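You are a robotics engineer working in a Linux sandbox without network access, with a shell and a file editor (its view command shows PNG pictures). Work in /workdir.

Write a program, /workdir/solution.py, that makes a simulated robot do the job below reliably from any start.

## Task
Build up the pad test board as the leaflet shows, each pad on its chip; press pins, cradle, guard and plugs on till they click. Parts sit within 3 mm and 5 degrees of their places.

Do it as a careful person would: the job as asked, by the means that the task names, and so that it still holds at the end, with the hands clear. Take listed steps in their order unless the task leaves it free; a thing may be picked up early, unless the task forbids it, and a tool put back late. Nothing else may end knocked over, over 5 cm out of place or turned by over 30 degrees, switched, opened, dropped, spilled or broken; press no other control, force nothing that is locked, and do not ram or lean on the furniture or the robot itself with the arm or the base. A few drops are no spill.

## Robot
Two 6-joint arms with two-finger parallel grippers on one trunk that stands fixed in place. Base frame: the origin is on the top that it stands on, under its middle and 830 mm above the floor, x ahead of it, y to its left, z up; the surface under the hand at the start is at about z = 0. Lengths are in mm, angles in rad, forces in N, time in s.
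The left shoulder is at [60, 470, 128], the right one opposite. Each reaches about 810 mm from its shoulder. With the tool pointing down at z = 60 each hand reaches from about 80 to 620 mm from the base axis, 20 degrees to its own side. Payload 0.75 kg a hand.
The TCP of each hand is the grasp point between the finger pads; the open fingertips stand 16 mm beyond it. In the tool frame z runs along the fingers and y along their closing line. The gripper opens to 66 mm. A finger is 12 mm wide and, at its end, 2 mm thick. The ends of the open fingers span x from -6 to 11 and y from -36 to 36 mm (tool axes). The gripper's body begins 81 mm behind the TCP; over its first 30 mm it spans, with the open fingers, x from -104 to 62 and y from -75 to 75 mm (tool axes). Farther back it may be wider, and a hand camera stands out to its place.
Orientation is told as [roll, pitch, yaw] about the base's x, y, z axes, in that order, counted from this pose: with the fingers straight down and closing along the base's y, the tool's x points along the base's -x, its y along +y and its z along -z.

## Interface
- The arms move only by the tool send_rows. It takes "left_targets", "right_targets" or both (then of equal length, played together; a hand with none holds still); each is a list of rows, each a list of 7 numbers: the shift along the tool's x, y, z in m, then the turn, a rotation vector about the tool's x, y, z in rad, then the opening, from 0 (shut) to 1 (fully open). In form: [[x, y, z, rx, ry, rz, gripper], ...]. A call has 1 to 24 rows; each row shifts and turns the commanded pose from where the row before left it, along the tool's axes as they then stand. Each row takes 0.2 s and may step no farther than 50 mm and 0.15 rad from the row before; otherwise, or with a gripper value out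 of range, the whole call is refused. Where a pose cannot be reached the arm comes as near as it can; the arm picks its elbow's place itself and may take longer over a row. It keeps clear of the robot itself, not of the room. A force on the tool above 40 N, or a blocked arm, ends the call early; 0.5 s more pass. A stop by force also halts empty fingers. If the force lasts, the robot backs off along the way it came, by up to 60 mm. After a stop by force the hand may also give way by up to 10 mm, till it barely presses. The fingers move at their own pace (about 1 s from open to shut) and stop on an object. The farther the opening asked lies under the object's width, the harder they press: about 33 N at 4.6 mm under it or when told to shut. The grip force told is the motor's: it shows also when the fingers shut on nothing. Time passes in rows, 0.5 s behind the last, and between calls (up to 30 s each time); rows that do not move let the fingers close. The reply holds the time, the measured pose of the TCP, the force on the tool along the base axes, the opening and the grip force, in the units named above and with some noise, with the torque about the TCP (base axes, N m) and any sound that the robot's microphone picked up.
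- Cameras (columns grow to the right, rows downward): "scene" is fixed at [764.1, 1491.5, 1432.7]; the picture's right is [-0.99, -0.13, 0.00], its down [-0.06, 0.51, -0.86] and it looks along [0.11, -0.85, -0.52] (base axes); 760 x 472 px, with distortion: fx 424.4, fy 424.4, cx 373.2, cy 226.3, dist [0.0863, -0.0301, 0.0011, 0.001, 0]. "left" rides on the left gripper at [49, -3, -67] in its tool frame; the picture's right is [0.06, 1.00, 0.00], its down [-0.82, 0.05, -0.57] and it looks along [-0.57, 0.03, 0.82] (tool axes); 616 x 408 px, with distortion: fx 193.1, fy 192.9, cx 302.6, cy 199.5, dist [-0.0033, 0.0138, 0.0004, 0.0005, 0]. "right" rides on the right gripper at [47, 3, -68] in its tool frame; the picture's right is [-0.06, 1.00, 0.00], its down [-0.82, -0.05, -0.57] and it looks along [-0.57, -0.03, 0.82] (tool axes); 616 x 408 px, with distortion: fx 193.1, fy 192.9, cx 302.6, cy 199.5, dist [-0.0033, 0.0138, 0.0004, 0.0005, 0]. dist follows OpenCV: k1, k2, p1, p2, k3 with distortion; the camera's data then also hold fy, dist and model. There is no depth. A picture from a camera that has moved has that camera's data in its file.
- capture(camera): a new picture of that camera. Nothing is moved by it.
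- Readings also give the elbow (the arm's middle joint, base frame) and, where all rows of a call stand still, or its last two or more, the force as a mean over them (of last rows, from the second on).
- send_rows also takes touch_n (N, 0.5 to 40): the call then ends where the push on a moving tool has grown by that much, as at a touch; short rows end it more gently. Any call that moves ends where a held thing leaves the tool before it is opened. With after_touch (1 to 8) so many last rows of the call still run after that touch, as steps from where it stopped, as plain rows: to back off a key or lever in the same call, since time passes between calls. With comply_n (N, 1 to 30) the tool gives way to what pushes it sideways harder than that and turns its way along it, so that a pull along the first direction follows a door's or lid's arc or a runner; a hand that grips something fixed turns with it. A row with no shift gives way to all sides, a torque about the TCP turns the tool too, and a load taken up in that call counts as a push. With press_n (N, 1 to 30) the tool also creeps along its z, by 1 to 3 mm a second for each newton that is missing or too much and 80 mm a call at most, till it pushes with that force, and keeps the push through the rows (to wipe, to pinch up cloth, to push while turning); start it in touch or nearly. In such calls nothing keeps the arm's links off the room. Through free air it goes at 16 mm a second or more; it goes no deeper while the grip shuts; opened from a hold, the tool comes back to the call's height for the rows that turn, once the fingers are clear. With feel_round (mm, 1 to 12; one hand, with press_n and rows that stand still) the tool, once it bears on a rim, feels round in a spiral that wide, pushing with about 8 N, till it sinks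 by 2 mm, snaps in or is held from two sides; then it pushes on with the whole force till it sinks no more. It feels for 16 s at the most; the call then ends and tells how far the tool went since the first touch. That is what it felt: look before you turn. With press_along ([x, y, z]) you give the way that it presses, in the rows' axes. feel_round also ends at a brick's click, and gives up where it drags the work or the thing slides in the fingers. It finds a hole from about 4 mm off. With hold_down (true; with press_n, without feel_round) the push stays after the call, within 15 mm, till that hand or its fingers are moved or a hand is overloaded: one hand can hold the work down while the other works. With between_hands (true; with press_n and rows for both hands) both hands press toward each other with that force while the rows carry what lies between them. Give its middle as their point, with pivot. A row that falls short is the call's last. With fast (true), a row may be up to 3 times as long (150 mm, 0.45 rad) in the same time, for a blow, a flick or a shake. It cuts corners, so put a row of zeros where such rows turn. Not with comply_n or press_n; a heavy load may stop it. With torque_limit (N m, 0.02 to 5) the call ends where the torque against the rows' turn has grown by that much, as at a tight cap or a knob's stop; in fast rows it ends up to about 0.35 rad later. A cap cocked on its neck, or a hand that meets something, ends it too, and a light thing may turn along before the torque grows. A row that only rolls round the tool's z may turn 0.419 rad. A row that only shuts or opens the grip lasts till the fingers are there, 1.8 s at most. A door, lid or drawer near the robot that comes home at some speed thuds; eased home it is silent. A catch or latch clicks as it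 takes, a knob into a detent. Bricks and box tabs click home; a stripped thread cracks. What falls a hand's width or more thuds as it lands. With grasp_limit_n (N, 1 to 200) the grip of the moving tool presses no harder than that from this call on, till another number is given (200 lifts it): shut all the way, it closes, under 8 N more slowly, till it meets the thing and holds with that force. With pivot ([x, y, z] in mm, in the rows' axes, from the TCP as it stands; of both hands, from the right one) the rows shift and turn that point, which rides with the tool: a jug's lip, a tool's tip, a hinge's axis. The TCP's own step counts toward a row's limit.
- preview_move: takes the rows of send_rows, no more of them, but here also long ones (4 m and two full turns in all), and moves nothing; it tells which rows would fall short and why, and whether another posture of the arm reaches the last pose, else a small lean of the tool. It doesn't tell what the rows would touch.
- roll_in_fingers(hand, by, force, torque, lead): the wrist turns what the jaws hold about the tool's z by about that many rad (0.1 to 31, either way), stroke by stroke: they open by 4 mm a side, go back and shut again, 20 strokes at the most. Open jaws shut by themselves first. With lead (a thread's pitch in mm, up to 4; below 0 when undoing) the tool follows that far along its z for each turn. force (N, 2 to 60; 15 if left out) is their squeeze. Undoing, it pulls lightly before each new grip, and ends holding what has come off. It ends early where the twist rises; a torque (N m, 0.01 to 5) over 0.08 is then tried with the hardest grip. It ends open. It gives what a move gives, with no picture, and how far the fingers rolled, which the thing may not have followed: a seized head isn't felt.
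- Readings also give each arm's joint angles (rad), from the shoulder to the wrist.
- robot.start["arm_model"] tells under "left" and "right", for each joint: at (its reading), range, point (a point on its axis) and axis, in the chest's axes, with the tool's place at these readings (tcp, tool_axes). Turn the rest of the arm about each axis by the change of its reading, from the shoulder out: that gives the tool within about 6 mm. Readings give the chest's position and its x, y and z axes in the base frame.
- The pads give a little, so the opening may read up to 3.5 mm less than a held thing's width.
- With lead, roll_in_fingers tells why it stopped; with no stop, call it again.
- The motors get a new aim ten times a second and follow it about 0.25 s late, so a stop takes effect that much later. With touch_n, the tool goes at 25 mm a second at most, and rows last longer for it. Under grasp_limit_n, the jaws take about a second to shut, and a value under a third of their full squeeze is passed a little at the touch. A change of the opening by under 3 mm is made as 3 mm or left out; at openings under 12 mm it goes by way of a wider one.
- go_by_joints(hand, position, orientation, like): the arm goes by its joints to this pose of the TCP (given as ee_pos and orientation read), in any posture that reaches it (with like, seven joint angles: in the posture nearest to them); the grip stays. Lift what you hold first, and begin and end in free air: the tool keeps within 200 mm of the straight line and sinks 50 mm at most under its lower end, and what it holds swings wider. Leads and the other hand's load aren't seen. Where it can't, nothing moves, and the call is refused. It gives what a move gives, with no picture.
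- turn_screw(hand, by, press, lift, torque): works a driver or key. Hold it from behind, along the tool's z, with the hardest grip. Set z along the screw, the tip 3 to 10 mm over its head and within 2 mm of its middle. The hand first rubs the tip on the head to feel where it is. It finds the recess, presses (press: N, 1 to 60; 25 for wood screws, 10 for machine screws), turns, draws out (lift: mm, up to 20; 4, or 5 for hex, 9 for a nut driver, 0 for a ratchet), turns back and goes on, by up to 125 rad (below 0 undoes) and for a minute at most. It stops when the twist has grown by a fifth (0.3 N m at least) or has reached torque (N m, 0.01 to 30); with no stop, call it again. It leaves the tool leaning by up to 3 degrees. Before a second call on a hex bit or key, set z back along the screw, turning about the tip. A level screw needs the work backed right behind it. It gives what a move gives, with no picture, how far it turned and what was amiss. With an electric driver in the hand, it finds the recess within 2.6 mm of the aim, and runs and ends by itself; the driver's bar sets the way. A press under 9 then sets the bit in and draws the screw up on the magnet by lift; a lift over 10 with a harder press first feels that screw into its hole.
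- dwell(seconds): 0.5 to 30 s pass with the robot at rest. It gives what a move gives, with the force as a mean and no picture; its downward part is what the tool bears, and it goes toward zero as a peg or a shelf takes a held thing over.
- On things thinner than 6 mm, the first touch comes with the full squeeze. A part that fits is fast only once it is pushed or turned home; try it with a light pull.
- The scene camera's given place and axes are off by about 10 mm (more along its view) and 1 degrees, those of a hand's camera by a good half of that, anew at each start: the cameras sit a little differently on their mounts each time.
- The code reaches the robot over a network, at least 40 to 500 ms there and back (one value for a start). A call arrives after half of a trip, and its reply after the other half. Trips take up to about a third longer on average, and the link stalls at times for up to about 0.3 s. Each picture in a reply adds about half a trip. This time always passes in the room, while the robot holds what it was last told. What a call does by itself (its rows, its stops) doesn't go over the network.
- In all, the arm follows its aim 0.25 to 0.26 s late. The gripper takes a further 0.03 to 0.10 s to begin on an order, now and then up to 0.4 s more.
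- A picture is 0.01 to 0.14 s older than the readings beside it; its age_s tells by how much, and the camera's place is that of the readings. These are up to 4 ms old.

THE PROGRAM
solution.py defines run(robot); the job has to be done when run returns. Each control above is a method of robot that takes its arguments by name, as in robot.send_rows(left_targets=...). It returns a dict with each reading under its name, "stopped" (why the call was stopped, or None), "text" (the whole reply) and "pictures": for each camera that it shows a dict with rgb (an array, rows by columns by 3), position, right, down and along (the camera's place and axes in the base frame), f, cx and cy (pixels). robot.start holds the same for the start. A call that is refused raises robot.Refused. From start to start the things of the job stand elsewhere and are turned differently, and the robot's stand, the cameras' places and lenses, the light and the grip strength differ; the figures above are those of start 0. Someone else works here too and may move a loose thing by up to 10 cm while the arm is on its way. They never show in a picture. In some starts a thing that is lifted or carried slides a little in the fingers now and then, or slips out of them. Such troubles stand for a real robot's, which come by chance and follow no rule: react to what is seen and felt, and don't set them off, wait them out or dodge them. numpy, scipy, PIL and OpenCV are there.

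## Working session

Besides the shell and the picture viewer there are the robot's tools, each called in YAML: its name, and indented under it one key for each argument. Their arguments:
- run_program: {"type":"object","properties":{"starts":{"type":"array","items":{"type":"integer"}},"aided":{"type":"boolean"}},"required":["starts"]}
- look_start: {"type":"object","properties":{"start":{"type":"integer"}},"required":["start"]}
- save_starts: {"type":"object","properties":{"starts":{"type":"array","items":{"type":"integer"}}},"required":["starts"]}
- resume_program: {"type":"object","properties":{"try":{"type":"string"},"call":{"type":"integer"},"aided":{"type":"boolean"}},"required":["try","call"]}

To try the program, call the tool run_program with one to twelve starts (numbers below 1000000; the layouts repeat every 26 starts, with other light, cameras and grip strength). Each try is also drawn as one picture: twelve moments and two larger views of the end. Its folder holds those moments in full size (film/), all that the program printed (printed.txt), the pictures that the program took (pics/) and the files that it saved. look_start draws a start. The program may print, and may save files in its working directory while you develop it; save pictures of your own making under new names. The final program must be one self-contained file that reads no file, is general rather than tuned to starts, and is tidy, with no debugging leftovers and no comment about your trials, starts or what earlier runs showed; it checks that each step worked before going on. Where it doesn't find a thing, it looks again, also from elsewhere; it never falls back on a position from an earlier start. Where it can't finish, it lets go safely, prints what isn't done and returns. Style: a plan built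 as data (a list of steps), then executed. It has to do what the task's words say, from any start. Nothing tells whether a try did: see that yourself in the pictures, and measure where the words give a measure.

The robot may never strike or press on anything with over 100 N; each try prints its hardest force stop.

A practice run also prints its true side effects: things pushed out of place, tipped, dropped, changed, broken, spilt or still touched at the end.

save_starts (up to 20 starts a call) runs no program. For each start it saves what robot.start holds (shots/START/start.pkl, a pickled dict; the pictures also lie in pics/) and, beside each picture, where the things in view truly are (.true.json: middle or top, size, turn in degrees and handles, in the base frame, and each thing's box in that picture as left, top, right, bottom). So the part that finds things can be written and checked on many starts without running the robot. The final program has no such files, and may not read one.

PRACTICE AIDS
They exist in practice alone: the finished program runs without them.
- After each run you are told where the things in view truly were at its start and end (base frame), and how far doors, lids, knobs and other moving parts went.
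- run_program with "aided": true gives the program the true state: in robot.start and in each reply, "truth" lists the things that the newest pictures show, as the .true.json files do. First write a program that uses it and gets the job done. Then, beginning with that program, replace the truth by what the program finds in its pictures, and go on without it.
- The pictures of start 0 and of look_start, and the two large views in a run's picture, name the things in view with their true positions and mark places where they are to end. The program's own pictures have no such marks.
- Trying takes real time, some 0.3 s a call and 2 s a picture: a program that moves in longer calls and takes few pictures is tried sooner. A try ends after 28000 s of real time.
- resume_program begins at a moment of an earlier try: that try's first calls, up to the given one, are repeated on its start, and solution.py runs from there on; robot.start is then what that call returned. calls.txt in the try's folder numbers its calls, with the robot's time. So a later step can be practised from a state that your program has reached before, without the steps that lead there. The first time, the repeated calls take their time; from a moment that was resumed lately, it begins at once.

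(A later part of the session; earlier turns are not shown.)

```bash
cd /workdir && cat src/l_moves.py src/m_survey.py src/n_stock.py
```

```text
# ---------------------------------------------------------------- moving and looking

# Where a hand overlooks the bench: azimuth toward the middle, distance from the shoulder, height, lean and roll.
LOOKOUTS = [(-5, 300, 320, 5, 20), (40, 270, 330, 0, -30), (90, 250, 330, 0, -20), (72, 440, 310, 5, 30),
            (58, 500, 310, 20, -10), (40, 440, 310, 5, -40), (35, 570, 310, 35, 0), (18, 480, 310, 15, 40),
            (10, 570, 310, 35, -10), (-5, 450, 310, 10, -30)]
OUTER_LOOKOUTS = [(-5, 450, 310, 10, -30), (-40, 430, 320, 10, 0), (-65, 330, 340, 0, 30), (-95, 330, 340, 0, 0)]


def lookout(arm, azimuth, distance, height, lean, roll):
    side = arm.link.side
    above = shift(*arm.told.stand[:2, 3]) @ turn("z", side * azimuth * DEG) @ shift(distance, 0, height)
    return arm.link.solve(above @ turn("y", -lean * DEG) @ turn("z", side * roll * DEG) @ pose(DOWNWARD))[0]


def sweep(arm, q):
    """Swing to a posture at its height, above everything on the bench."""
    way = np.linspace(arm.q, q, int(np.abs(q - arm.q).max() / 0.1) + 3)[1:]
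    if not arm.follow(at_height(arm.link, way, arm.link.forward(q)[2, 3])):
        raise Setback(f"the {arm.name} arm met something")


def go(scene, arm, q, but=()):
    """Take an arm, with what it holds, to a posture along a free way."""
    way = scene.route(arm, q, but)
    if way is None:
        raise Setback(f"the {arm.name} arm has no free way")
    if not arm.follow(way):
        raise Setback(f"the {arm.name} arm was stopped: {arm.reply['stopped']}")


def park(scene, arm):
    home = lookout(arm, *LOOKOUTS[0])
    if np.abs(arm.q - home).max() > 0.15:
        go(scene, arm, home)


def make_way(scene, arm):
    park(scene, scene.other(arm))


def look_at(scene, arm, point, distance, but=(), anyhow=False):
    """A picture of a point, from steeply above and near to where the arm is unless anyhow is set."""
    for extra, lean in ((0, 30), (0, 50), (60, 60), (140, 65)):
        q, steepness = scene.views(arm, point, distance + extra, scene.rng, lean + 20 * anyhow, but)
        for k in np.argsort(0.1 * np.abs(q - arm.q).max(1) - steepness if not anyhow else 0 * steepness)[:3]:
            if scene.route(arm, q[k]) is not None:
                go(scene, arm, q[k])
                return [arm.look()]
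    return []


def look_aside(scene, arm, by=45):
    """A picture from beside the place where the arm is."""
    for step in ((0, by, 0), (0, -by, 0), (by, 0, -10), (-by, 0, -10), (0, by, -30), (0, -by, -30)):
        q, reach = arm.link.solve(arm.tool @ shift(*step))
        if within_reach(q, reach) and np.abs(q - arm.q).max() < 0.6 and scene.room(arm, q, arm.opening).min() > 8:
            arm.follow([q])
            return [arm.look()]
    return []


# ---------------------------------------------------------------- getting the bearings

def overlook(scene):
    """Pictures of the whole bench from both hands, whose cameras are placed on the way."""
    for arm in scene.arms:
        arm.follow(np.linspace(arm.q, at_height(arm.link, arm.q, max(320, arm.tool[2, 3])), 6)[1:], 0)
    for arm in scene.arms:
        sweep(arm, lookout(arm, *LOOKOUTS[0]))
    shots = []
    for arm in scene.arms:
        placed = False
        for place in LOOKOUTS:
            sweep(arm, lookout(arm, *place))
            shots.append(arm.look())
            if not placed:
                arm.grip(20)
                placed = find_lens(arm, [shots[-1], arm.look()])
                arm.grip(OPEN)
        sweep(arm, lookout(arm, *LOOKOUTS[0]))
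        if not placed:
            raise Setback(f"the {arm.name} camera doesn't show the fingers")
    for shot in shots:
        shot.refresh()
    return shots


def get_bearings(scene):
    """Find the board, the trays and the leaflet, and learn how each arm differs from its readings."""
    scene.overview += overlook(scene)
    scene.find_board(scene.overview)
    if not scene.board:
        raise Setback("the board isn't to be seen")
    scene.calibrate(scene.overview, (8,))
    scene.find_furniture(scene.overview)
    for arm in scene.arms:
        for distance in np.linspace(340, 230, 8):
            scene.overview += look_at(scene, arm, scene.board.centre, distance, [scene.board], anyhow=True)
        park(scene, arm)
    scene.find_board(scene.overview)
    scene.calibrate(scene.overview, (8, 3))
    scene.find_furniture(scene.overview)
    for kind in (SINK_TRAY, FAN_TRAY, LEAFLET):
        if not scene.of(kind):
            raise Setback(f"the {kind.name} isn't to be seen")


# ---------------------------------------------------------------- the leaflet

LEAFLET_HOLD = shift(0, 57, 264) @ turn("x", -30.3 * DEG) @ shift(z=-12) @ pose(DOWNWARD)
LEAFLET_LIFT = 55


def find_leaflet(scene, arm):
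    """Look at the leaflet from above and note where it stands; False if it isn't near where it was."""
    leaflet, = scene.of(LEAFLET)
    shots = []
    for x in (-170, 170, 0):
        shots += look_at(scene, arm, apply(leaflet.pose, (x, 20, 200)), 260, [leaflet])
    scene.screen(shots, leaflet)
    fit = best_fit(shots, LEAFLET, [leaflet.pose], spread((25, 25, 0.01), (0.01, 0.01, 6)), scene.rng, 8, 40, 0.5)
    note("leaflet", fit.score, fit.count, to_twist(inverse(leaflet.pose) @ fit.pose) / spread(1, 1))  #D
    found = fit.score > 0.25 and paper_share(shots, fit.pose) > 0.6
    if found:
        leaflet.pose = flat(*fit.pose[:2, 3], 0, heading(fit.pose))
    return found


def leaflet_way(scene, arm, goal):
    """The least gap, and the leaflet's poses, on its best way round the arm's turret to goal."""
    leaflet, = scene.of(LEAFLET)
    axis = shift(*arm.link.stand[:2, 3])
    start, end = (inverse(axis) @ shift(z=LEAFLET_LIFT) @ where for where in (leaflet.pose, goal))
    swing = np.diff([np.arctan2(where[1, 3], where[0, 3]) for where in (start, end)])[0]
    ways = []
    for inward in (0, 15, 30, 45, -15):
        drawn = shift(*-inward * unit(start[:2, 3])) @ start
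        round_ = [turn("z", angle) @ drawn for angle in np.linspace(0, swing, int(abs(swing) / 0.05) + 2)]
        way = axis @ np.vstack([between(start, drawn, 12), round_, between(round_[-1], end, 12)])
        skin = LEAFLET.skin @ np.swapaxes(way[:, :3, :3], 1, 2) + way[:, None, :3, 3]
        gap = min(gaps(thing.kind.solids, thing.pose, skin, np.zeros(skin.shape[1]))[2:-2].min(initial=60)
                  for thing in scene.of(POST, SIGN))
        ways.append((min(gap, norm(skin[..., :2] - axis[:2, 3], axis=2).min() - 70, 25), way))
    return max(ways, key=lambda pair: pair[0])


def carry_leaflet(scene, arm, goal):
    """Take the leaflet by its top edge and stand it at goal."""
    leaflet, = scene.of(LEAFLET)
    make_way(scene, arm)
    for _ in range(5):
        if not find_leaflet(scene, arm):
            scene.things.remove(leaflet)
            shots = [shot for place in OUTER_LOOKOUTS + LOOKOUTS[:6] for shot in [look_from(arm, place)]]
            scene.pick_out(shots, PlanView(shots, (-500, -1000), (700, 1000), 5, scene), LEAFLET, 14)
            leaflet, = scene.of(LEAFLET) or [leaflet]
            scene.things = [thing for thing in scene.things if thing is not leaflet] + [leaflet]
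            continue
        miss = to_twist(inverse(goal) @ leaflet.pose)
        if norm(miss[:3]) < 22 and norm(miss[3:]) < 8 * DEG:
            return park(scene, arm)
        gap, way = leaflet_way(scene, arm, goal)
        hold = min((LEAFLET_HOLD, LEAFLET_HOLD @ turn("z", np.pi)),
                   key=lambda each: abs(arm.link.solve(leaflet.pose @ each)[0][5]))
        note("way", gap, arm.link.solve(leaflet.pose @ hold)[0])  #D
        arm.grip(OPEN)
        go(scene, arm, arm.link.solve(leaflet.pose @ hold @ shift(z=-75))[0])
        if not arm.line(leaflet.pose @ hold, 6):
            arm.line(leaflet.pose @ hold @ shift(z=-75), 15)
            continue
        arm.settle(leaflet.pose @ hold, FINGERTIP, across=2, tries=3)
        arm.grip(0)
        note("gripped", arm.opening, arm.force)  #D
        if arm.opening > 1 and arm.line(way[0] @ hold, 8) and arm.follow(arm.link.solve(way @ hold)[0]):
            arm.settle(way[-1] @ hold, FINGERTIP, across=3, tries=3)
        reached = arm.tool @ inverse(hold)
        leaflet.pose = flat(*reached[:2, 3], 0, heading(reached))
        if arm.opening > 1:
            arm.line(shift(z=6) @ leaflet.pose @ hold, 6)
            arm.lower(leaflet.pose @ hold, FINGERTIP, 8, -3)
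            arm.relax()
        note("set", arm.opening, arm.force, arm.tool[:3, 3] - (goal @ hold)[:3, 3])  #D
        arm.grip(OPEN)
        arm.line(arm.tool @ shift(z=-75), 15)
    raise Setback("the leaflet doesn't stand where it should")


def look_from(arm, place):
    arm.follow(np.linspace(arm.q, at_height(arm.link, arm.q, max(310, arm.tool[2, 3])), 6)[1:], 0)
    sweep(arm, lookout(arm, *place))
    return arm.look()


def set_leaflet_aside(scene):
    """If the leaflet stands between an arm and the parts, stand it on the bare top beside that arm."""
    leaflet, = scene.of(LEAFLET)
    home = leaflet.pose if scene.leaflet_home is None else scene.leaflet_home
    arm = scene.nearest_arm(home[:3, 3])
    axis = shift(*arm.link.stand[:2, 3])
    if norm(home[:2, 3] - axis[:2, 3]) > 400:
        return
    make_way(scene, arm)
    shots = [look_from(arm, place) for place in OUTER_LOOKOUTS]
    plan = PlanView(shots, axis[:2, 3] - 750, axis[:2, 3] + 750, 5, scene)
    scene.things += [Thing(SIGN, where) for score, where in plan.suggest(SIGN, scene.of(SIGN), 1, 0) if score > 0.25]
    for swing in (125, 135, 115, 145, 105):
        goal = axis @ turn("z", -arm.link.side * swing * DEG) @ inverse(axis) @ home
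        note("aside", swing, plan.clutter(LEAFLET, goal), leaflet_way(scene, arm, goal)[0])  #D
        if plan.clutter(LEAFLET, goal) < 0.015 and leaflet_way(scene, arm, goal)[0] > 0:
            scene.leaflet_home = home
            return carry_leaflet(scene, arm, goal)
    park(scene, arm)


def put_leaflet_back(scene):
    if scene.leaflet_home is not None:
        carry_leaflet(scene, scene.nearest_arm(scene.leaflet_home[:3, 3]), scene.leaflet_home)
        scene.leaflet_home = None


# ---------------------------------------------------------------- taking stock

# The loose parts, those that are plainest to see first.
STOCK = {SINK: 1, CRADLE: 1, GUARD: 1, FAN: 2, BLUE_PAD: 1, YELLOW_PAD: 1, PINK_PAD: 1,
         RED_PLUG: 1, ORANGE_PLUG: 1, PIN: 4, WHITE_PLUG: 1}
SURE, LIKELY = 0.62, 0.42


def comb(scene, points, distance):
    """Pictures of many places, each taken by the nearer arm."""
    shots = []
    for arm in scene.arms:
        own = [point for point in points if scene.nearest_arm(point) is arm]
        if own:
            make_way(scene, arm)
        while own:
            point = own.pop(norm(np.array(own) - arm.tool[:3, 3], axis=1).argmin())
            shots += look_at(scene, arm, point, distance)
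    return shots


def best_shots(shots, point, count=3):
    """The pictures that show a place from nearest and most steeply."""
    def worth(shot):
        line = shot.camera[:3, 3] - point
        framed = shot.shows(shot.project(point + lattice((-25, 25, 3), (-25, 25, 3), (0, 0, 1)))).mean()
        return framed ** 2 * line[2] / norm(line) ** 2.5

    return sorted(shots, key=worth)[-count:]


def look_closely(scene, kind, point):
    arm = scene.nearest_arm(point)
    make_way(scene, arm)
    shots = look_at(scene, arm, point, 130 + max(kind.size) / 3)
    return shots and shots + look_aside(scene, arm)


def note_parts(scene, shots, centres, reach, kinds):
    """Add the missing parts that the pictures show around some places, with a closer look where in doubt."""
    plans = [PlanView(shots, centre[:2] - reach, centre[:2] + reach, 2, scene) for centre in centres]
    for kind in kinds:
        missing = STOCK[kind] - len(scene.of(kind))
        if missing <= 0:
            continue
        hints = [each for plan in plans for each in plan.suggest(kind, scene.things, 16, 20)
                 if kind in scene.handled or scene.level(apply(each[1], kind.head), -6) < BOARD.ground]
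        hints = distinct(hints, [kind.middle], 20, 2 * missing + (8 if kind.round else 2))
        hints += [(0, where) for where in scene.likely_places(kind)]
        found = []
        for _, where in hints:
            point = apply(where, kind.middle)
            found += scene.recognise(best_shots(shots, point), kind, point, 6)
        note(kind.name, np.array([merit for merit, _ in distinct(found, [kind.head], 0.8 * kind.width, missing + 4)]))  #D
        checked = []
        for merit, where in distinct(found, [kind.head], 0.8 * kind.width, missing + 4):
            point = apply(where, kind.middle)
            if merit < 0.1 or scene.taken(kind, where) or sum(each[0] > SURE for each in checked) >= missing:
                continue
            if merit < SURE and (close := look_closely(scene, kind, point)):
                checked += scene.recognise(close, kind, point, 10)[:1]
                note(" closer", checked and checked[-1][0])  #D
            else:
                checked.append((merit, where))
            checked = distinct(checked, [kind.head], 0.8 * kind.width, missing + 4)
        for merit, where in checked:
            if merit > LIKELY and len(scene.of(kind)) < STOCK[kind] and not scene.taken(kind, where):
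                scene.things.append(Thing(kind, where))
                check_truth(scene.things[-1])  #D


def take_stock(scene, kinds=tuple(STOCK), reach=270):
    """Go over the trays, the board and the top around them, and note where the parts lie."""
    grounds = scene.of(SINK_TRAY, FAN_TRAY, BOARD)
    points = [apply(tray.pose, point) for tray in grounds
              for point in lattice((60 - reach, reach - 60, 4), (80 - reach, reach - 80, 4), (10, 10, 1))
              if tray is not scene.board]
    shots = comb(scene, points + [scene.board.centre], 200)
    if scene.overview:
        scene.calibrate(scene.overview + shots, (3,))
        scene.overview = []
    note_parts(scene, shots, [ground.centre for ground in grounds], reach, kinds)


def find_furniture_again(scene):
    """Overlook the bench with the empty hands, after the board or a tray has been moved."""
    shots, trays = [], {tray: tray.pose for tray in scene.of(SINK_TRAY, FAN_TRAY)}
    for arm in scene.arms:
        make_way(scene, arm)
        for q in [] if arm.load else [lookout(arm, *place) for place in LOOKOUTS]:
            if scene.route(arm, q) is not None:
                go(scene, arm, q)
                shots.append(arm.look())
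    found = [scene.find_again(shots, thing) for thing in (scene.board, *trays)]
    scene.unsure = not all(found)
    if not found[0]:
        raise Setback("the board isn't to be seen")
    if any(norm(to_twist(inverse(before) @ tray.pose) / spread(8, 3)) > 1 for tray, before in trays.items()):
        scene.things = [thing for thing in scene.things if not thing.kind.holds or thing in scene.mounted]
        take_stock(scene)


def find(scene, kind):
    """The loose parts of a kind; where none is known, they are looked for, first where the last one was lost."""
    if not scene.loose(kind) and scene.last_seen is not None:
        points = scene.last_seen * (1, 1, 0) + lattice((-65, 65, 2), (-65, 65, 2), (15, 15, 1))
        note_parts(scene, comb(scene, [*points, points.mean(0)], 190), [scene.last_seen], 150, [kind])
    scene.last_seen = None
    if not scene.loose(kind):
        take_stock(scene, [kind], scene.rng.uniform(260, 330))
    if not scene.loose(kind):
        scene.misses = []
        raise Setback(f"no {kind.name} is to be seen")
    return scene.loose(kind)
```

```bash
cd /workdir && cat src/o_mount.py src/z_plan.py
```

```text
# ---------------------------------------------------------------- picking up and setting down

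def lose(scene, thing, reason):
    scene.things = [each for each in scene.things if each is not thing]
    scene.last_seen = thing.centre
    raise Setback(f"the {thing.kind.name} {reason}")


def approach(scene, thing, move):
    """Bring the open hand to just before a grasp, and look whether the part is there."""
    arm, kind = move.arm, thing.kind
    make_way(scene, arm)
    grasp = arm.link.forward(move.pick)
    back = 35 + max(kind.size) / 4
    for up, behind in ((10, back), (30, back), (50, back), (50, 20), (60, 0), (35, 0)):
        q, reach = arm.link.solve(shift(z=up) @ grasp @ shift(z=-behind))
        if within_reach(q, reach) and scene.room(arm, q, OPEN).min() > 4:
            break
    if arm.width != OPEN:
        arm.grip(OPEN)
    go(scene, arm, q)
    shots = look_aside(scene, arm)
    arm.follow([q])
    shots.append(arm.look())
    scene.unsure |= not scene.see_trays(shots)
    found = [each for each in scene.recognise(shots, kind, thing.centre, 15, [thing])
             if not scene.taken(kind, each[1], [thing])]
    keep(shots, kind, found[0][1] if found else thing.pose)  #D
    note("approach", kind.name, np.array([each[0] for each in found]))  #D
    if not found or found[0][0] < LIKELY - 0.1:
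        lose(scene, thing, "isn't where it was")
    near = [each for each in found if each[0] > 0.7 * found[0][0]]
    thing.pose = min(near, key=lambda each: norm(apply(each[1], kind.head) - apply(thing.pose, kind.head)))[1]
    check_truth(thing)  #D


def prepare(scene, things, seat):
    """Go up to whichever of the things is easiest to bring to the seat; gives it and what to do with it."""
    for arm in scene.arms:
        park(scene, arm)
    options = []
    for thing in sorted(things, key=lambda each: min(square_picks(scene, arm, each, each.pose).costs.min() for arm in scene.arms)):
        options.append((thing, choose_move(scene, thing, seat, limit=min((move.cost for _, move in options), default=np.inf))))
    thing, move = min(options, key=lambda pair: pair[1].cost)
    for _ in range(3):
        note("move", thing.kind.name, type(move).__name__, move.arm.name, move.cost, move.goal is seat)  #D
        if np.isinf(move.cost):
            scene.snags = []
            lose(scene, thing, "can't be grasped")
        approach(scene, thing, move)
        planned, move = move, choose_move(scene, thing, seat, move)
        if move.cost < planned.cost + 2 * DETOUR and np.abs(move.pick - planned.pick).max() < 0.55:
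            note("then", type(move).__name__, move.cost, move.goal is seat)  #D
            return thing, move
        if move.cost > planned.cost + 2 * DETOUR:
            move = choose_move(scene, thing, seat)
    raise Setback(f"the {thing.kind.name} doesn't show clearly")


def come_down(scene, thing, arm, q, opening):
    """Set the fingers down at a posture beside a part; gives the tool's pose there."""
    target = arm.link.forward(q)
    arm.grip(opening)
    arm.line(shift(z=min(thing.kind.size[2], 30) / 2 + 20) @ target, 10)
    arm.settle(target, FINGERTIP, across=0.8, tries=14)
    arm.relax()
    left = arm.error(target, FINGERTIP)[2]
    note("at", left, apply(inverse(target) @ arm.tool, FINGERTIP) - FINGERTIP, np.arccos(-target[2, 2]) / DEG, opening, arm.force)  #D
    if left > 4:
        scene.snags.append(apply(target, FINGERTIP))
        back_off(arm, q)
        raise Setback(f"the fingers catch on something beside the {thing.kind.name}")
    return target


def back_off(arm, q):
    """Rise from a grasp that has failed, and prefer other postures from now on."""
    arm.failures.append(q)
    arm.line(shift(z=40) @ arm.tool, 10)


def nudge(scene, thing, push):
    """Push a part along with shut fingers."""
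    arm = push.arm
    start = come_down(scene, thing, arm, push.pick, 0)
    for target in between(start, shift(*push.way) @ start, 6):
        if not arm.creep(target, FINGERTIP, 8, 0.6, 0) or norm(arm.error(target, FINGERTIP)) > 14:
            break
    note("nudged", arm.error(shift(*push.way) @ start, FINGERTIP), arm.force)  #D
    arm.line(shift(*-4 * unit(push.way[:2]), 40) @ arm.tool, 8)
    thing.pose = push.goal


def take(scene, thing, move, seat):
    arm, kind = move.arm, thing.kind
    grasp = come_down(scene, thing, arm, move.pick, move.opening)
    arm.grip(0, grasp_limit_n=kind.squeeze)
    note("shut", arm.opening)  #D
    least, most = kind.width - 4, kind.width + 1.1
    if move.goal is not seat:
        least, most = 1.5 if kind.round else least, most + 2
    if not least < arm.opening < most:
        arm.grip(max(move.opening, arm.opening + 4))
        scene.misses.append(apply(thing.pose, kind.head))
        back_off(arm, move.pick)
        lose(scene, thing, "isn't between the fingers")
    scene.things.remove(thing)
    scene.handled[kind] = inverse(scene.board.pose) @ seat
    arm.load = Thing(kind, shift(*(inverse(arm.tool) @ grasp)[:3, 3] * (1, 0, 1)) @ inverse(move.hold))
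    arm.load.seat, arm.load.girth = arm.load.pose, arm.opening
    arm.line(shift(z=20) @ grasp, 5)
    check_load(scene, arm)


def check_load(scene, arm):
    """Make sure that the hand still has its part."""
    load = arm.load
    if arm.opening < max(load.girth - 4, 1):
        arm.load, scene.last_seen = None, apply(arm.tool, FINGERTIP)
        raise Setback(f"the {load.kind.name} slipped out of the fingers")


def see_load(scene, arm, shots):
    """See how the part lies in the fingers: as it was grasped, unless it has clearly slid."""
    check_load(scene, arm)
    load, kind, views = arm.load, arm.load.kind, [shot.seen_in(shot.tool) for shot in shots]
    sigma = spread((3 if kind.round else 0.8, 0.3, 0.8), (0.6, 0.4, 0.7))
    fit = best_fit(views, kind, [load.seat], sigma, scene.rng, 2, 6)
    guesses = [load.pose] + [load.seat @ shift(z=-drop) for drop in range(0, min(kind.size), 5)]
    slid = best_fit(views, kind, guesses, spread((2.5, 0.3, 5), (1, 3, 1)), scene.rng, 2, 20, max(fit.score, 0.6))
    note("held", fit.score, slid.score, fit.count, to_twist(inverse(load.seat) @ fit.pose) / spread(1, 1), to_twist(inverse(load.seat) @ slid.pose) / spread(1, 1))  #D
    fit = slid if slid.score > fit.score + (0.15 if kind.size[2] > 10 else 0.3) else fit
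    keep(views, load.kind, fit.pose, load.seat)  #D
    if fit.score > 0.3:
        load.pose = weigh_depth(arm, fit.pose)
        note("  taken", "SLID" * (fit is slid), to_twist(inverse(load.seat) @ load.pose) / spread(1, 1))  #D


def weigh_depth(arm, seen):
    """The camera tells poorly how far off a small part is: weigh that against the grasp, and against a slide down."""
    load, back = arm.load, inverse(seen)
    line = unit(apply(back, arm.lens[:3, 3]) - load.kind.head)
    slide = load.kind.head - apply(back @ load.seat, load.kind.head)
    doubt = np.diag(np.square((0.7, 0.3, 3)))
    blur = 0.02 * np.eye(3) + np.outer(line, line) * np.square(800 / load.kind.width ** 2)
    return seen @ shift(*doubt @ np.linalg.solve(doubt + blur, slide) - slide)


def leaving(scene, arm, where, slack, near=None):
    """The best way for the hand to leave its part at a pose, or at one that is as good."""
    load, arm.load = arm.load, None
    best = hold_costs(scene, arm, load.kind, where, [inverse(load.pose)], load.girth + 6, (), slack, near)
    arm.load = load
    return best.costs[0], arm.link.forward(best.postures[0]) @ load.pose


def placing(scene, arm, where, near=None):
    cost, where = leaving(scene, arm, where, 4, near)
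    if np.isinf(cost):
        raise Setback(f"the {arm.load.kind.name} is held awkwardly")
    return where


def release(scene, arm, where):
    """Let go of the part, which now lies at this pose, and draw the hand up and back."""
    thing = Thing(arm.load.kind, where)
    arm.relax()
    arm.grip(arm.opening + 7, grasp_limit_n=200)
    arm.load = None
    scene.things.append(thing)
    arm.line(shift(z=22) @ arm.tool, 5)
    return thing


def set_down(scene, arm, spot):
    """Lay down what the hand holds at a free spot."""
    spot = placing(scene, arm, spot)
    target = spot @ inverse(arm.load.pose)
    go(scene, arm, arm.link.solve(shift(z=15) @ target)[0])
    check_load(scene, arm)
    arm.settle(shift(z=4) @ target, FINGERTIP, across=2, tries=3)
    arm.lower(target, FINGERTIP, 9, -1)
    check_load(scene, arm)
    release(scene, arm, spot)


def put_by(scene, arm):
    """Lay down what the hand holds at the best free spot, if need be just as it hangs."""
    kind = arm.load.kind
    hanging = pose(DOWNWARD) @ arm.load.pose
    hanging = shift(*-apply(hanging, kind.middle)[:2], -min(apply(hanging, kind.skin)[:, 2].min(), -FINGERTIP[2])) @ hanging
    for attitude in (kind.rests[0], hanging):
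        spots = [spot @ inverse(kind.rests[0]) @ attitude for spot in free_spots(scene, arm.load)[:80]]
        costs = [leaving(scene, arm, spot, 2)[0] + norm(spot[:3, 3] - scene.board.centre) / 200 for spot in spots]
        if np.isfinite(costs).any():
            return set_down(scene, arm, spots[np.argmin(costs)])
    raise Setback(f"there is no free spot for the {kind.name}")


# ---------------------------------------------------------------- mounting parts

# Where to try a part when it doesn't go in, in mm along and across the camera's view from where its place seems to be.
TRIALS = sorted(((1.4 * along + 0.7 * (across % 2), 1.2 * across) for along in range(-4, 5) for across in range(-2, 3)),
                key=lambda offset: np.hypot(offset[0] / 1.6, offset[1]))[:17]


def see_board(scene, arm, shots):
    """Note where the pictures put the board with all that is mounted on it; True if they show it."""
    for shot in scene.screen(shots, scene.board, *scene.mounted):
        shot.blockers += [(arm.load.kind.shape, shot.tool @ arm.load.pose)] if arm.load else []
    fit = best_fit(shots, scene.assembly, [scene.board.pose], spread(2, 0.6), scene.rng, 2, 8, 0.55)
    note("board", fit.score, fit.count, to_twist(inverse(scene.board.pose) @ fit.pose) / spread(1, 1))  #D
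    if fit.score > 0.42 and fit.count > 60:
        scene.place_board(fit.pose)
    return fit.score > 0.42


def see_seat(scene, arm, part, seat, shots):
    """The pose of a seat, given in the board's frame, by the pictures."""
    if not see_board(scene, arm, shots):
        scene.unsure = True
        raise Setback("the board isn't where it was")
    for host in scene.of(part.host):
        fit = fit_shape(shots, host.kind.shape, host.pose, spread(0.6, 0.4), (2.5, 2, 1.5))
        note("host", fit.score, fit.count, to_twist(inverse(host.pose) @ fit.pose) / spread(1, 1))  #D
        return fit.pose @ inverse(host.seat) @ seat
    return scene.board.pose @ seat


def level_axes(tool):
    """Level axes ahead of the hand's camera and along the fingers' closing line, and the upright one."""
    across = unit(tool[:3, 1] * (1, 1, 0))
    return np.c_[np.cross(across, UP), across, UP]


def seat_for(scene, part, where):
    """The part's seat in the board's frame, turned as nearly like that pose as it may be."""
    yaw = heading(inverse(scene.board.pose) @ where)
    return flat(*part.seat, yaw if part.kind.round else np.round(yaw / (np.pi / 2)) * np.pi / 2)


def hover_over(scene, arm, part):
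    """Bring the held part over its seat and see how both lie; gives the pose that the part is to take."""
    def hover():
        return arm.link.solve(shift(z=part.entry + 18) @ place @ inverse(arm.load.pose))[0]

    place = placing(scene, arm, scene.board.pose @ shift(*part.seat))
    for _ in range(3):
        go(scene, arm, at_height(arm.link, hover(), arm.link.forward(hover())[2, 3] + 20))
        shots = look_aside(scene, arm, 30 + part.kind.width / 2) or [arm.look()]
        see_load(scene, arm, shots)
        place = placing(scene, arm, place, hover())
        go(scene, arm, hover())
        shots.append(arm.look())
        see_load(scene, arm, shots)
        place = placing(scene, arm, see_seat(scene, arm, part, seat_for(scene, part, place), shots), arm.q)
        if np.abs(hover() - arm.q).max() < 0.3:
            return place
    raise Setback(f"the {part.kind.name} is held awkwardly")


def line_up(scene, arm, part, place, above, across):
    """Hold the part still, that far above its guides and within across mm of its line."""
    start, point = shift(z=part.entry + above) @ place @ inverse(arm.load.pose), arm.load.pose[:3, 3]
    arm.settle(start, point, part.kind.size[0] / 2, across, 14)
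    note("over", arm.error(start, point))  #D
    check_load(scene, arm)
    if norm(arm.error(start, point)[:2]) > 2.5 or arm.error(start, point)[2] > 5:
        raise Setback(f"the {part.kind.name} can't be held over its place")


def guide_in(scene, arm, part, place, offsets):
    """Try the part at these offsets from its place; gives where it went in, or None."""
    for offset in offsets:
        trial = shift(*level_axes(arm.tool)[:, :2] @ offset) @ place
        line_up(scene, arm, part, trial, 5, 1)
        line_up(scene, arm, part, trial, 1.3, 0.35)
        target, point = trial @ inverse(arm.load.pose), arm.load.pose[:3, 3]
        left = part.entry and arm.lower(target, point, 11, -0.5, part.kind.size[0] / 2)
        note("in", np.array(offset), left, arm.error(target, point))  #D
        if not part.entry or left < part.entry - 3.5:
            return trial
        arm.relax()
        check_load(scene, arm)
        arm.line(shift(z=part.entry + 9) @ target, 5)


def push_home(arm, part, target, point):
    """Push down firmly till the part clicks; gives the height that is left."""
    clicks = arm.clicks
    for _ in range(3):
        left = arm.lower(target, point, 37, -6, part.kind.size[0] / 2, 1.0)
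        note("pushed", left, arm.clicks - clicks, arm.force, arm.error(target, point))  #D
        arm.relax()
        if arm.clicks > clicks:
            break
    return left


def put_in(scene, arm, part):
    """Bring the held part over its seat, guide it in, push it home if it is to click, and let go."""
    clicks = arm.clicks
    for offsets in (TRIALS[:1], TRIALS[:3], TRIALS[:7], TRIALS):
        if (place := guide_in(scene, arm, part, hover_over(scene, arm, part), offsets)) is not None:
            if part.clicks and arm.clicks == clicks:
                push_home(arm, part, place @ inverse(arm.load.pose), arm.load.pose[:3, 3])
            return release(scene, arm, place)
    raise Setback(f"the {part.kind.name} doesn't go in")


def press_on(scene, arm, part, thing):
    """Press a part that stands in its guides home with the fingertips; gives the height that is left."""
    kind, holds = thing.kind, presses(thing.kind.size[2])
    home = flat(*thing.pose[:2, 3], apply(scene.board.pose, part.seat)[2], heading(thing.pose))
    opening = 0 if kind.round else kind.width - 10
    picks = hold_costs(scene, arm, kind, home, [hold.pose for hold in holds], opening, [thing], 4)
    move = cheapest(arm, picks, [hold.cost for hold in holds], home)
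    if np.isinf(move.cost):
        return np.inf
    target = arm.link.forward(move.pick)
    go(scene, arm, arm.link.solve(shift(z=part.entry + 22) @ target)[0])
    arm.grip(opening)
    arm.settle(shift(z=part.entry + 2) @ target, FINGERTIP, across=0.8)
    arm.lower(target, FINGERTIP, 11, 2)
    left = push_home(arm, part, target, FINGERTIP)
    arm.line(shift(z=35) @ arm.tool, 8)
    return left


def see_mounted(scene, arm, part, thing):
    """Draw the hand back and see how the part lies; gives how far it is off its seat, sideways (mm) and in all
    as a share of what may be."""
    for step in (shift(z=25) @ arm.tool @ shift(z=-25), shift(z=25) @ arm.tool):
        q, reach = arm.link.solve(step)
        if within_reach(q, reach) and scene.room(arm, q, OPEN).min() > 3:
            arm.follow([q])
            break
    arm.grip(OPEN)
    shots, seat = [arm.look()] + look_aside(scene, arm), seat_for(scene, part, thing.pose)
    scene.unsure |= not see_board(scene, arm, shots)
    seat, raised = scene.board.pose @ seat, 1.5 if part.entry else 0.05
    sigma = spread((1.5, 1.5, raised), (raised, raised, 0.01 if thing.kind.round else 2))
    fit = best_fit(scene.screen(shots, thing), thing.kind, [seat], sigma, scene.rng, 3, 10, 0.6)
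    keep(shots, thing.kind, fit.pose)  #D
    note("mounted", fit.score, fit.count, to_twist(inverse(seat) @ fit.pose) / spread(1, 1))  #D
    if fit.score < 0.35:
        return np.inf, np.inf
    thing.pose, error = fit.pose, to_twist(inverse(seat) @ fit.pose)
    return norm(error[:2]), max(norm(error[:2]) / 2.2, np.abs(error / spread(2.5, (5, 5, 3.5))).max())


def fetch(scene, part):
    """Get a part into a hand so that it can be mounted, if need be by way of another spot; gives the arm."""
    for _ in range(5):
        seat = scene.board.pose @ shift(*part.seat)
        thing, move = prepare(scene, find(scene, part.kind), seat)
        if isinstance(move, Push):
            nudge(scene, thing, move)
            continue
        take(scene, thing, move, seat)
        if move.goal is seat:
            return move.arm
        set_down(scene, move.arm, move.goal)
    raise Setback(f"the {part.kind.name} can't be brought to its place")


def mount(scene, part):
    """Fetch a part, mount it on the board and make sure that it sits there."""
    arm = fetch(scene, part)
    clicks = arm.clicks
    thing = put_in(scene, arm, part)
    sideways, misfit = see_mounted(scene, arm, part, thing)
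    seated = misfit < 1
    if part.clicks and arm.clicks == clicks:
        seated = sideways < 3.5 and press_on(scene, arm, part, thing) < 1 and sideways < 2
    if not seated and arm.clicks == clicks:
        raise Setback(f"the {part.kind.name} doesn't sit right")
    scene.add_mounted(thing, shift(*part.seat))


# ---------------------------------------------------------------- the plan

# A part's seat is in the board's frame; entry is how far above it the part meets its guides, clicks whether it
# has to be pressed home, host the part that it has to be lined up with.
Part = namedtuple("Part", "kind seat entry clicks host", defaults=[0, False, None])
Step = namedtuple("Step", "what action details", defaults=[()])


def mounting(what, *part):
    return Step(what, mount, [Part(*part)])


PLAN = [
    Step("find the board, the trays and the leaflet", get_bearings),
    Step("make room for the arms", set_leaflet_aside),
    Step("find the parts", take_stock),
    mounting("lay the blue pad on its chip", BLUE_PAD, (-36, 12, 25.6)),
    mounting("lay the pink pad on its chip", PINK_PAD, (0, 12, 27.6)),
    mounting("lay the yellow pad on its chip", YELLOW_PAD, (36, 12, 23.6)),
    mounting("set the heat sink on the pads", SINK, (0, 12, 31.6), 12.4),
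    mounting("press the first pin in", PIN, (-66, -6, 22.6), 15, True),
    mounting("press the second pin in", PIN, (66, 30, 22.6), 15, True),
    mounting("press the third pin in", PIN, (66, -6, 22.6), 15, True),
    mounting("press the fourth pin in", PIN, (-66, 30, 22.6), 15, True),
    mounting("press the cradle on", CRADLE, (0, 12, 49.6), 12, True),
    mounting("lay the first fan in", FAN, (-22, 12, 64.6), 8, False, CRADLE),
    mounting("lay the second fan in", FAN, (22, 12, 64.6), 8, False, CRADLE),
    mounting("press the guard on", GUARD, (0, 12, 72.6), 12, True, CRADLE),
    mounting("press the red plug in", RED_PLUG, (-40, -39, 21.7), 10, True),
    mounting("press the white plug in", WHITE_PLUG, (0, -39, 21.7), 10, True),
    mounting("press the orange plug in", ORANGE_PLUG, (40, -39, 21.7), 10, True),
]
TIDYING = [
    Step("put the leaflet back", put_leaflet_back),
    Step("take the hands away", lambda scene: [park(scene, arm) for arm in scene.arms]),
]
ATTEMPTS = 10


def recover(scene):
    """After a setback: ease off, rise a little, look for what has been moved and lay down what a hand holds."""
    for arm in scene.arms:
        arm.relax()
        if arm.tool[2, 3] < 130:
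            arm.follow(at_height(arm.link, np.tile(arm.q, (4, 1)), arm.tool[2, 3] + np.linspace(8, 32, 4)))
    if scene.unsure:
        find_furniture_again(scene)
    for arm in scene.arms:
        if arm.load:
            check_load(scene, arm)
            put_by(scene, arm)


def carry_out(scene, step):
    """Try a step until it has worked; False if it never did."""
    for attempt in range(ATTEMPTS):
        try:
            if attempt:
                recover(scene)
            step.action(scene, *step.details)
            return True
        except Exception as trouble:
            print(f"{step.what}: {trouble}")
            isinstance(trouble, Setback) or print(traceback.format_exc())  #D
    return False


def run(robot):
    scene = Scene([Arm(robot, name) for name in ("left", "right")])
    undone = list(PLAN)
    while undone and carry_out(scene, undone[0]):
        undone.pop(0)
    undone += [step for step in [Step("lay down what is held", recover)] + TIDYING if not carry_out(scene, step)]
    print("not done: " + "; ".join(step.what for step in undone) if undone else "The board is built up.")
```

```bash
cd /workdir && cat src/a_geom.py src/f_arm.py src/g_calib.py
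```

```text
import copy
import itertools
from collections import namedtuple

import cv2
import numpy as np
from scipy import ndimage
from scipy.optimize import least_squares
from scipy.spatial import Delaunay
from scipy.spatial.transform import Rotation

# ---------------------------------------------------------------- geometry
# Lengths are in mm. A pose is a 4 x 4 matrix, a twist is a shift and a rotation vector.

UP = np.array([0.0, 0.0, 1.0])
DOWNWARD = np.diag([-1.0, 1.0, -1.0])
DEG = np.pi / 180
norm = np.linalg.norm


def unit(v):
    return v / np.maximum(norm(v, axis=-1, keepdims=True), 1e-12)


def pose(rotation=np.eye(3), position=(0, 0, 0)):
    result = np.eye(4)
    result[:3, :3], result[:3, 3] = rotation, position
    return result


def shift(x=0.0, y=0.0, z=0.0):
    return pose(position=(x, y, z))


def rotvec(vector):
    return cv2.Rodrigues(np.array(vector, float))[0]


def turn(axis, angle):
    return pose(rotvec(np.eye(3)["xyz".index(axis)] * angle))


def inverse(t):
    return pose(t[:3, :3].T, -t[:3, :3].T @ t[:3, 3])


def from_twist(twist):
    return pose(rotvec(twist[3:6]), twist[:3])


def to_twist(t):
    return np.concatenate([t[..., :3, 3], Rotation.from_matrix(t[..., :3, :3]).as_rotvec()], -1)


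def apply(t, points):
    return np.asarray(points, float) @ t[:3, :3].T + t[:3, 3]


def heading(t):
    return np.arctan2(t[1, 0], t[0, 0])


def flat(x, y, z, yaw):
    return shift(x, y, z) @ turn("z", yaw)


def along(position, axis):
    """The pose whose z runs along the axis, with its y level."""
    across = unit(np.cross(UP, axis) + (0, 1e-9, 0))
    return pose(np.c_[np.cross(across, axis), across, axis], position)


def wrap(angle):
    return (angle + np.pi) % (2 * np.pi) - np.pi


def ramp(value, low, high):
    return np.clip((value - low) / (high - low), 0, 1)


def spread(millimetres, degrees):
    """Standard deviations of a twist; each argument is one number or one for each axis."""
    return np.r_[np.ones(3) * millimetres, np.ones(3) * degrees * DEG]


def lattice(*spans):
    """Points on a grid; each span is (from, to, count)."""
    return np.stack(np.meshgrid(*(np.linspace(*span) for span in spans)), -1).reshape(-1, len(spans))


def between(start, end, pace):
    """Poses on the straight way from start to end, without the first."""
    rotation = to_twist(inverse(start) @ end)[3:]
    way = end[:3, 3] - start[:3, 3]
    count = int(max(norm(way) / pace, norm(rotation) * 250 / pace)) + 1
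    return np.array([pose(start[:3, :3] @ rotvec(rotation * share), start[:3, 3] + way * share)
                     for share in np.arange(1, count + 1) / count])


# ---------------------------------------------------------------- arm control

OPEN = 66.0
STIFFNESS = np.array([160, 220, 250, 55, 115, 15]) * 1000
# How far a small step of each joint may miss (rad) when it goes on the way it went, and when it turns back.
SCATTER_ON = np.array([0.3, 0.7, 0.5, 1.2, 0.9, 1.5]) / 1000
SCATTER_BACK = np.array([0.6, 4.0, 1.5, 2.0, 1.5, 2.5]) / 1000


class Setback(Exception):
    """Something went wrong; its text tells what."""


def play(q):
    """How far each joint's aim has to lead it before its friction lets it move."""
    lean = max(np.sin(q[1]), -0.4)
    return np.array([2.5, 16.5 + 12 * lean, 5 - 2 * lean, 2, 2.8, 3]) / 1000


def sag(q):
    """Where each joint's aim lies from the joint when it just bears the arm's weight."""
    return np.array([0, -15 - 23 * max(np.sin(q[1]), -0.4), -9, 0, 0, 0]) / 1000


class Arm:
    """One arm: what it reads, what its motors aim at, and how both differ from the truth."""

    def __init__(self, robot, name):
        self.robot, self.name = robot, name
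        self.told = Linkage(robot.start["arm_model"][name], robot.start["chest position"])
        self.link, self.width, self.load, self.clicks = copy.copy(self.told), OPEN, None, 0
        self.mount = inverse(self.read(robot.start)) @ camera_pose(robot.start["pictures"][name])
        self.lens, self.aim, self.strain = self.mount, self.q + sag(self.q), np.zeros(6)
        self.failures = []

    def read(self, reply):
        orientation = Rotation.from_euler("xyz", reply[self.name + "_orientation"]).as_matrix()
        tool = pose(orientation @ DOWNWARD, reply[self.name + "_ee_pos"])
        self.q = self.told.solve(tool)[0]
        self.opening = reply[self.name + "_opening"]
        self.force = np.array(reply[self.name + "_ft_force"])
        self.reply = reply
        self.clicks += "snap" in reply["text"] or "click" in reply["text"]
        heard(self, reply)  #D
        return tool

    @property
    def tool(self):
        return self.link.forward(self.q)

    @property
    def lead(self):
        """How far each joint's aim lies ahead of it, against friction or against what the tool touches."""
        return self.aim - self.q - sag(self.q)

    def send(self, aims, rest=1, **options):
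        """Take the motors' aim through these joint angles, then rest; False if it was cut short."""
        steps = []
        for aim in aims:
            for count in itertools.count(1):
                poses = self.told.forward(np.linspace(self.aim, aim, count + 1))
                moves = np.array([to_twist(inverse(a) @ b) for a, b in zip(poses, poses[1:])])
                if norm(moves[:, :3], axis=1).max() < 48 and norm(moves[:, 3:], axis=1).max() < 0.145:
                    break
            steps.extend(moves)
            self.aim = aim
        rows = [[*(step[:3] / 1000).tolist(), *step[3:].tolist(), float(self.width / OPEN)]
                for step in steps + [np.zeros(6)] * rest]
        for first in range(0, len(rows), 24):
            self.read(self.robot.send_rows(**{self.name + "_targets": rows[first:first + 24]}, **options))
            if self.reply["stopped"] or "out of reach" in self.reply["text"]:
                self.aim = self.q + (0 if self.reply["stopped"] else sag(self.q))
                return False
        return True

    def follow(self, path, rest=1, **options):
        """Go through joint angles, leading each joint by its play."""
        path, lead, aims = np.vstack([self.q, path]), self.lead, []
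        for before, after in zip(path, path[1:]):
            lead = np.where(np.abs(after - before) > 3e-4, np.sign(after - before) * play(after), 0.6 * lead)
            aims.append(after + sag(after) + lead)
        if not self.send(aims, rest, **options):
            return False
        if np.abs(path[-1] - path[0]).max() > 0.1:
            self.aim = self.q + sag(self.q) + 0.7 * lead
        return True

    def line(self, target, pace=25.0):
        """Move the tool straight to a pose, by pace mm a row."""
        return self.follow(self.link.solve(between(self.tool, target, pace))[0])

    def error(self, target, point):
        """How far a point of the tool lies from its place at the target pose."""
        return apply(self.tool, point) - apply(target, point)

    def creep(self, target, point, span, leeway=0, push=None):
        """One small step that is likeliest to bring a point of the tool, and what lies span mm beside it, to its
        place at the target pose, give or take leeway mm. Joints that would only add scatter stay.

        With push, the point also leans down with that force; without, it is taken to move freely."""
        levers, axes = self.link.levers(self.q, apply(self.tool, point))
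        tolerance = spread(np.array((0.15, 0.15, 0.3)) + leeway, (0.6, 0.6, 0.15 / span / DEG))
        matrix = np.hstack([levers, axes]).T / tolerance[:, None]
        error = np.r_[-self.error(target, point), to_twist(target @ inverse(self.tool))[3:]] / tolerance
        used = np.array(list(itertools.product((0, 1), repeat=6)))
        steps = np.linalg.pinv(matrix * used[:, None]) @ error
        scatter = used * np.where(steps * self.lead > 0, SCATTER_ON, SCATTER_BACK) * norm(matrix, axis=0)
        step = steps[(np.square(steps @ matrix.T - error) + np.square(scatter)).sum(1).argmin()]
        if np.abs(step).max() > 0.4 or (np.abs(self.q + step - self.told.limits.mean(1)) > np.ptp(self.told.limits, axis=1) / 2).any():
            raise Setback(f"the {self.name} arm can't reach there")
        moving, limit = np.abs(step) > 3e-4, play(self.q)
        lead = np.where(moving, np.sign(step) * limit, 0.6 * np.clip(self.lead - self.strain, -limit, limit))
        self.strain = -(push or 0) * levers[:, 2] / STIFFNESS
        if not self.send([self.q + 0.9 * step + sag(self.q) + lead + self.strain]):
            return False
        if push is None:
            self.aim = self.aim + 0.5 * moving * (lead - self.lead)
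        return True

    def settle(self, target, point, span=8, across=0.3, tries=9):
        """Glide down to a pose in ever shorter steps, till a point of the tool is within across mm of its place."""
        for _ in range(tries):
            error, rotation = self.error(target, point), to_twist(target @ inverse(self.tool))[3:]
            trace(self, "settle", error, rotation / DEG, 1000 * self.lead, self.force)  #D
            if abs(error[2]) < max(across, 0.8) and np.hypot(norm(error[:2]), span * rotation[2]) < across:
                return True
            height = max(error[2] / 2 - 1, 0)
            if self.force[2] > 15 or not self.creep(shift(z=height) @ target, point, span, 0.2 * height):
                break
        return False

    def lower(self, target, point, force, until, span=8, stride=2.0):
        """Go straight down till a point of the tool is until mm above its place at the target pose, till something
        clicks, or till it leans with that force on what holds it up; gives the height that is left."""
        clicks, push, height = self.clicks, max(self.force[2] - 12, 0), self.error(target, point)[2]
        for _ in range(40):
            if height < until + 0.3 or self.clicks > clicks or self.force[2] > force or push > force + 6:
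                break
            before, down = height, min(stride, height - until + 0.5)
            moved = self.creep(shift(z=height - down) @ target, point, span, push=push)
            height = self.error(target, point)[2]
            trace(self, "lower", self.error(target, point), to_twist(target @ inverse(self.tool))[3:] / DEG, push, self.force)  #D
            push = max(push + 3.5 * np.clip(1 - 1.5 * (before - height) / down, -1, 1), 0)
            if not moved:
                break
        return height

    def relax(self):
        """Stop leaning on what lies under the tool."""
        if self.force[2] > 8:
            upward = np.sign(self.link.levers(self.q, self.tool[:3, 3])[0][:, 2]) * (0, 1, 1, 0, 1, 0)
            self.send(np.linspace(self.aim, self.q + sag(self.q) + 0.3 * upward * play(self.q), 3)[1:])
        self.strain = np.zeros(6)

    def grip(self, width, **options):
        self.width = np.clip(width, 0, OPEN)
        return self.send([], **options)

    def look(self):
        self.read(self.robot.dwell(seconds=0.5))
        return Shot(self.robot.capture(camera=self.name)["pictures"][self.name], self)


# ---------------------------------------------------------------- calibration

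def whitening(information, millimetres, degrees):
    """The matrix that scales a fit's error to unit noise, with an allowance for the model's flaws."""
    covariance = np.linalg.inv(information / 2 + 1e-9 * np.eye(6))
    return np.linalg.cholesky(np.linalg.inv(covariance + np.diag(spread(millimetres, degrees) ** 2))).T


def find_lens(arm, shots):
    """Place the camera on its hand from pictures of the fingers; True if they fit."""
    rng, arm.lens = np.random.default_rng(0), arm.mount
    views = []
    for shot in shots:
        view = shot.seen_in(shot.camera)
        view.free, view.only = np.ones_like(shot.free), finger_shape(shot.opening)
        views.append(view)
    nominal, sigma = inverse(arm.mount), spread(8, 0.6)
    best = Fit(nominal, 0, 0, None)
    for attempt in range(300):
        start = nominal @ shift(*rng.normal(size=3) * min(attempt, 7))
        fit = fit_shape(views, None, nominal, sigma, (10, 7, 4, 2.5, 1.5), start)
        best = max(best, fit, key=lambda f: f.score)
        if best.score > 0.85 and attempt > 5:
            break
    arm.lens = inverse(best.pose)
    arm.lens_fit = (arm.lens, whitening(best.information, 0.1, 0.05))
    return best.score > 0.6


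def adjust(arms, sightings):
    """Set the arms' offsets, and the places of the things sighted, so that all sightings agree."""
    things = list(dict.fromkeys(thing for _, thing, _, _ in sightings))
    places = np.array([(*thing.pose[:2, 3], heading(thing.pose)) for thing in things])
    sigma = np.r_[[1.2] * 3, [3.5 * DEG] * 6, spread(8, 0.6), spread((4, 4, 2), (0.5, 0.5, 0.1))]
    sigma = np.r_[np.tile(sigma, len(arms)), np.tile((60, 60, 0.3), len(things))]
    groups = [[np.array(column) for column in zip(*(
        (shot.q, things.index(thing), seen, weight) for shot, thing, seen, weight in sightings if shot.arm is arm))]
        for arm in arms]

    def errors(x):
        result = [x / sigma]
        own, moves = np.split(x, [-3 * len(things)])
        for thing, (px, py, yaw) in zip(things, places + moves.reshape(-1, 3)):
            thing.pose = flat(px, py, 0, yaw)
        poses = np.array([thing.pose for thing in things])
        for arm, group, values in zip(arms, groups, own.reshape(len(arms), -1)):
            arm.link.tip, arm.link.offsets = values[:3], values[3:9]
            arm.lens = arm.mount @ from_twist(values[9:15])
            arm.link.stand = arm.told.stand @ from_twist(values[15:])
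            result.append(arm.lens_fit[1] @ to_twist(arm.lens @ inverse(arm.lens_fit[0])))
            if group:
                q, index, seen, weight = group
                miss = np.linalg.inv(arm.link.forward(q) @ arm.lens @ seen) @ poses[index]
                result.append(np.einsum("nij,nj->ni", weight, to_twist(miss)).ravel())
        return np.concatenate(result)

    start = [np.r_[arm.link.tip, arm.link.offsets, to_twist(inverse(arm.mount) @ arm.lens),
                   to_twist(inverse(arm.told.stand) @ arm.link.stand)] for arm in arms]
    errors(least_squares(errors, np.concatenate([*start, 0 * places.ravel()]), loss="soft_l1", f_scale=2,
                         x_scale=sigma, ftol=1e-5).x)


def best_fit(shots, kind, guesses, sigma, rng, tries, reach=8, enough=0.75):
    """The best fit from repeated searches around the guesses."""
    fits = []
    for _ in range(tries):
        for guess in guesses:
            start = seek(shots, kind.sketch, guess, sigma, rng, reach)
            start = seek(shots, kind.sketch, start, sigma / 3, rng, reach // 2)
            fits.append(fit_shape(shots, kind.shape, guess, 2 * sigma, (2.5, 2, 1.5), start))
        best = max(fits, key=lambda fit: fit.score * fit.count ** 0.2)
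        if best.score > enough:
            break
    return best


def sight(shot, thing, guesses, doubt, rng):
    """A sighting of a thing in one picture, for adjust; None if the thing doesn't show well."""
    fit = best_fit([shot], thing.kind, guesses, spread(doubt, doubt / 4), rng, int(doubt / 2), 4 + doubt, 0.65)
    if fit.score > 0.55 and fit.count > 0.3 * len(thing.kind.shape.points):
        return shot, thing, inverse(shot.camera) @ fit.pose, whitening(fit.information, 0.5, 0.25)


def green_patches(shot):
    """Poses of the board that would explain a green patch of its size in the picture."""
    green = np.uint8(colour_match((105, 175, 0.2), shot.smooth) * shot.free > 0.5)
    guesses = []
    for contour in cv2.findContours(cv2.morphologyEx(green, cv2.MORPH_CLOSE, np.ones((5, 5))),
                                    cv2.RETR_EXTERNAL, cv2.CHAIN_APPROX_SIMPLE)[0]:
        rays, eye = shot.rays(contour[:, 0]) @ shot.camera[:3, :3].T, shot.camera[:3, 3]
        if cv2.contourArea(contour) < 300 or unit(rays)[:, 2].max() > -0.3:
            continue
        middle, sides, angle = cv2.minAreaRect(np.float32(eye[:2] + rays[:, :2] * (19.6 - eye[2]) / rays[:, 2:]))
        if 145 < max(sides) < 225 and 75 < min(sides) < 130:
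            guesses += [flat(*middle, 0, (angle + 90 * (sides[1] > sides[0]) + half) * DEG) for half in (0, 180)]
    return guesses
```

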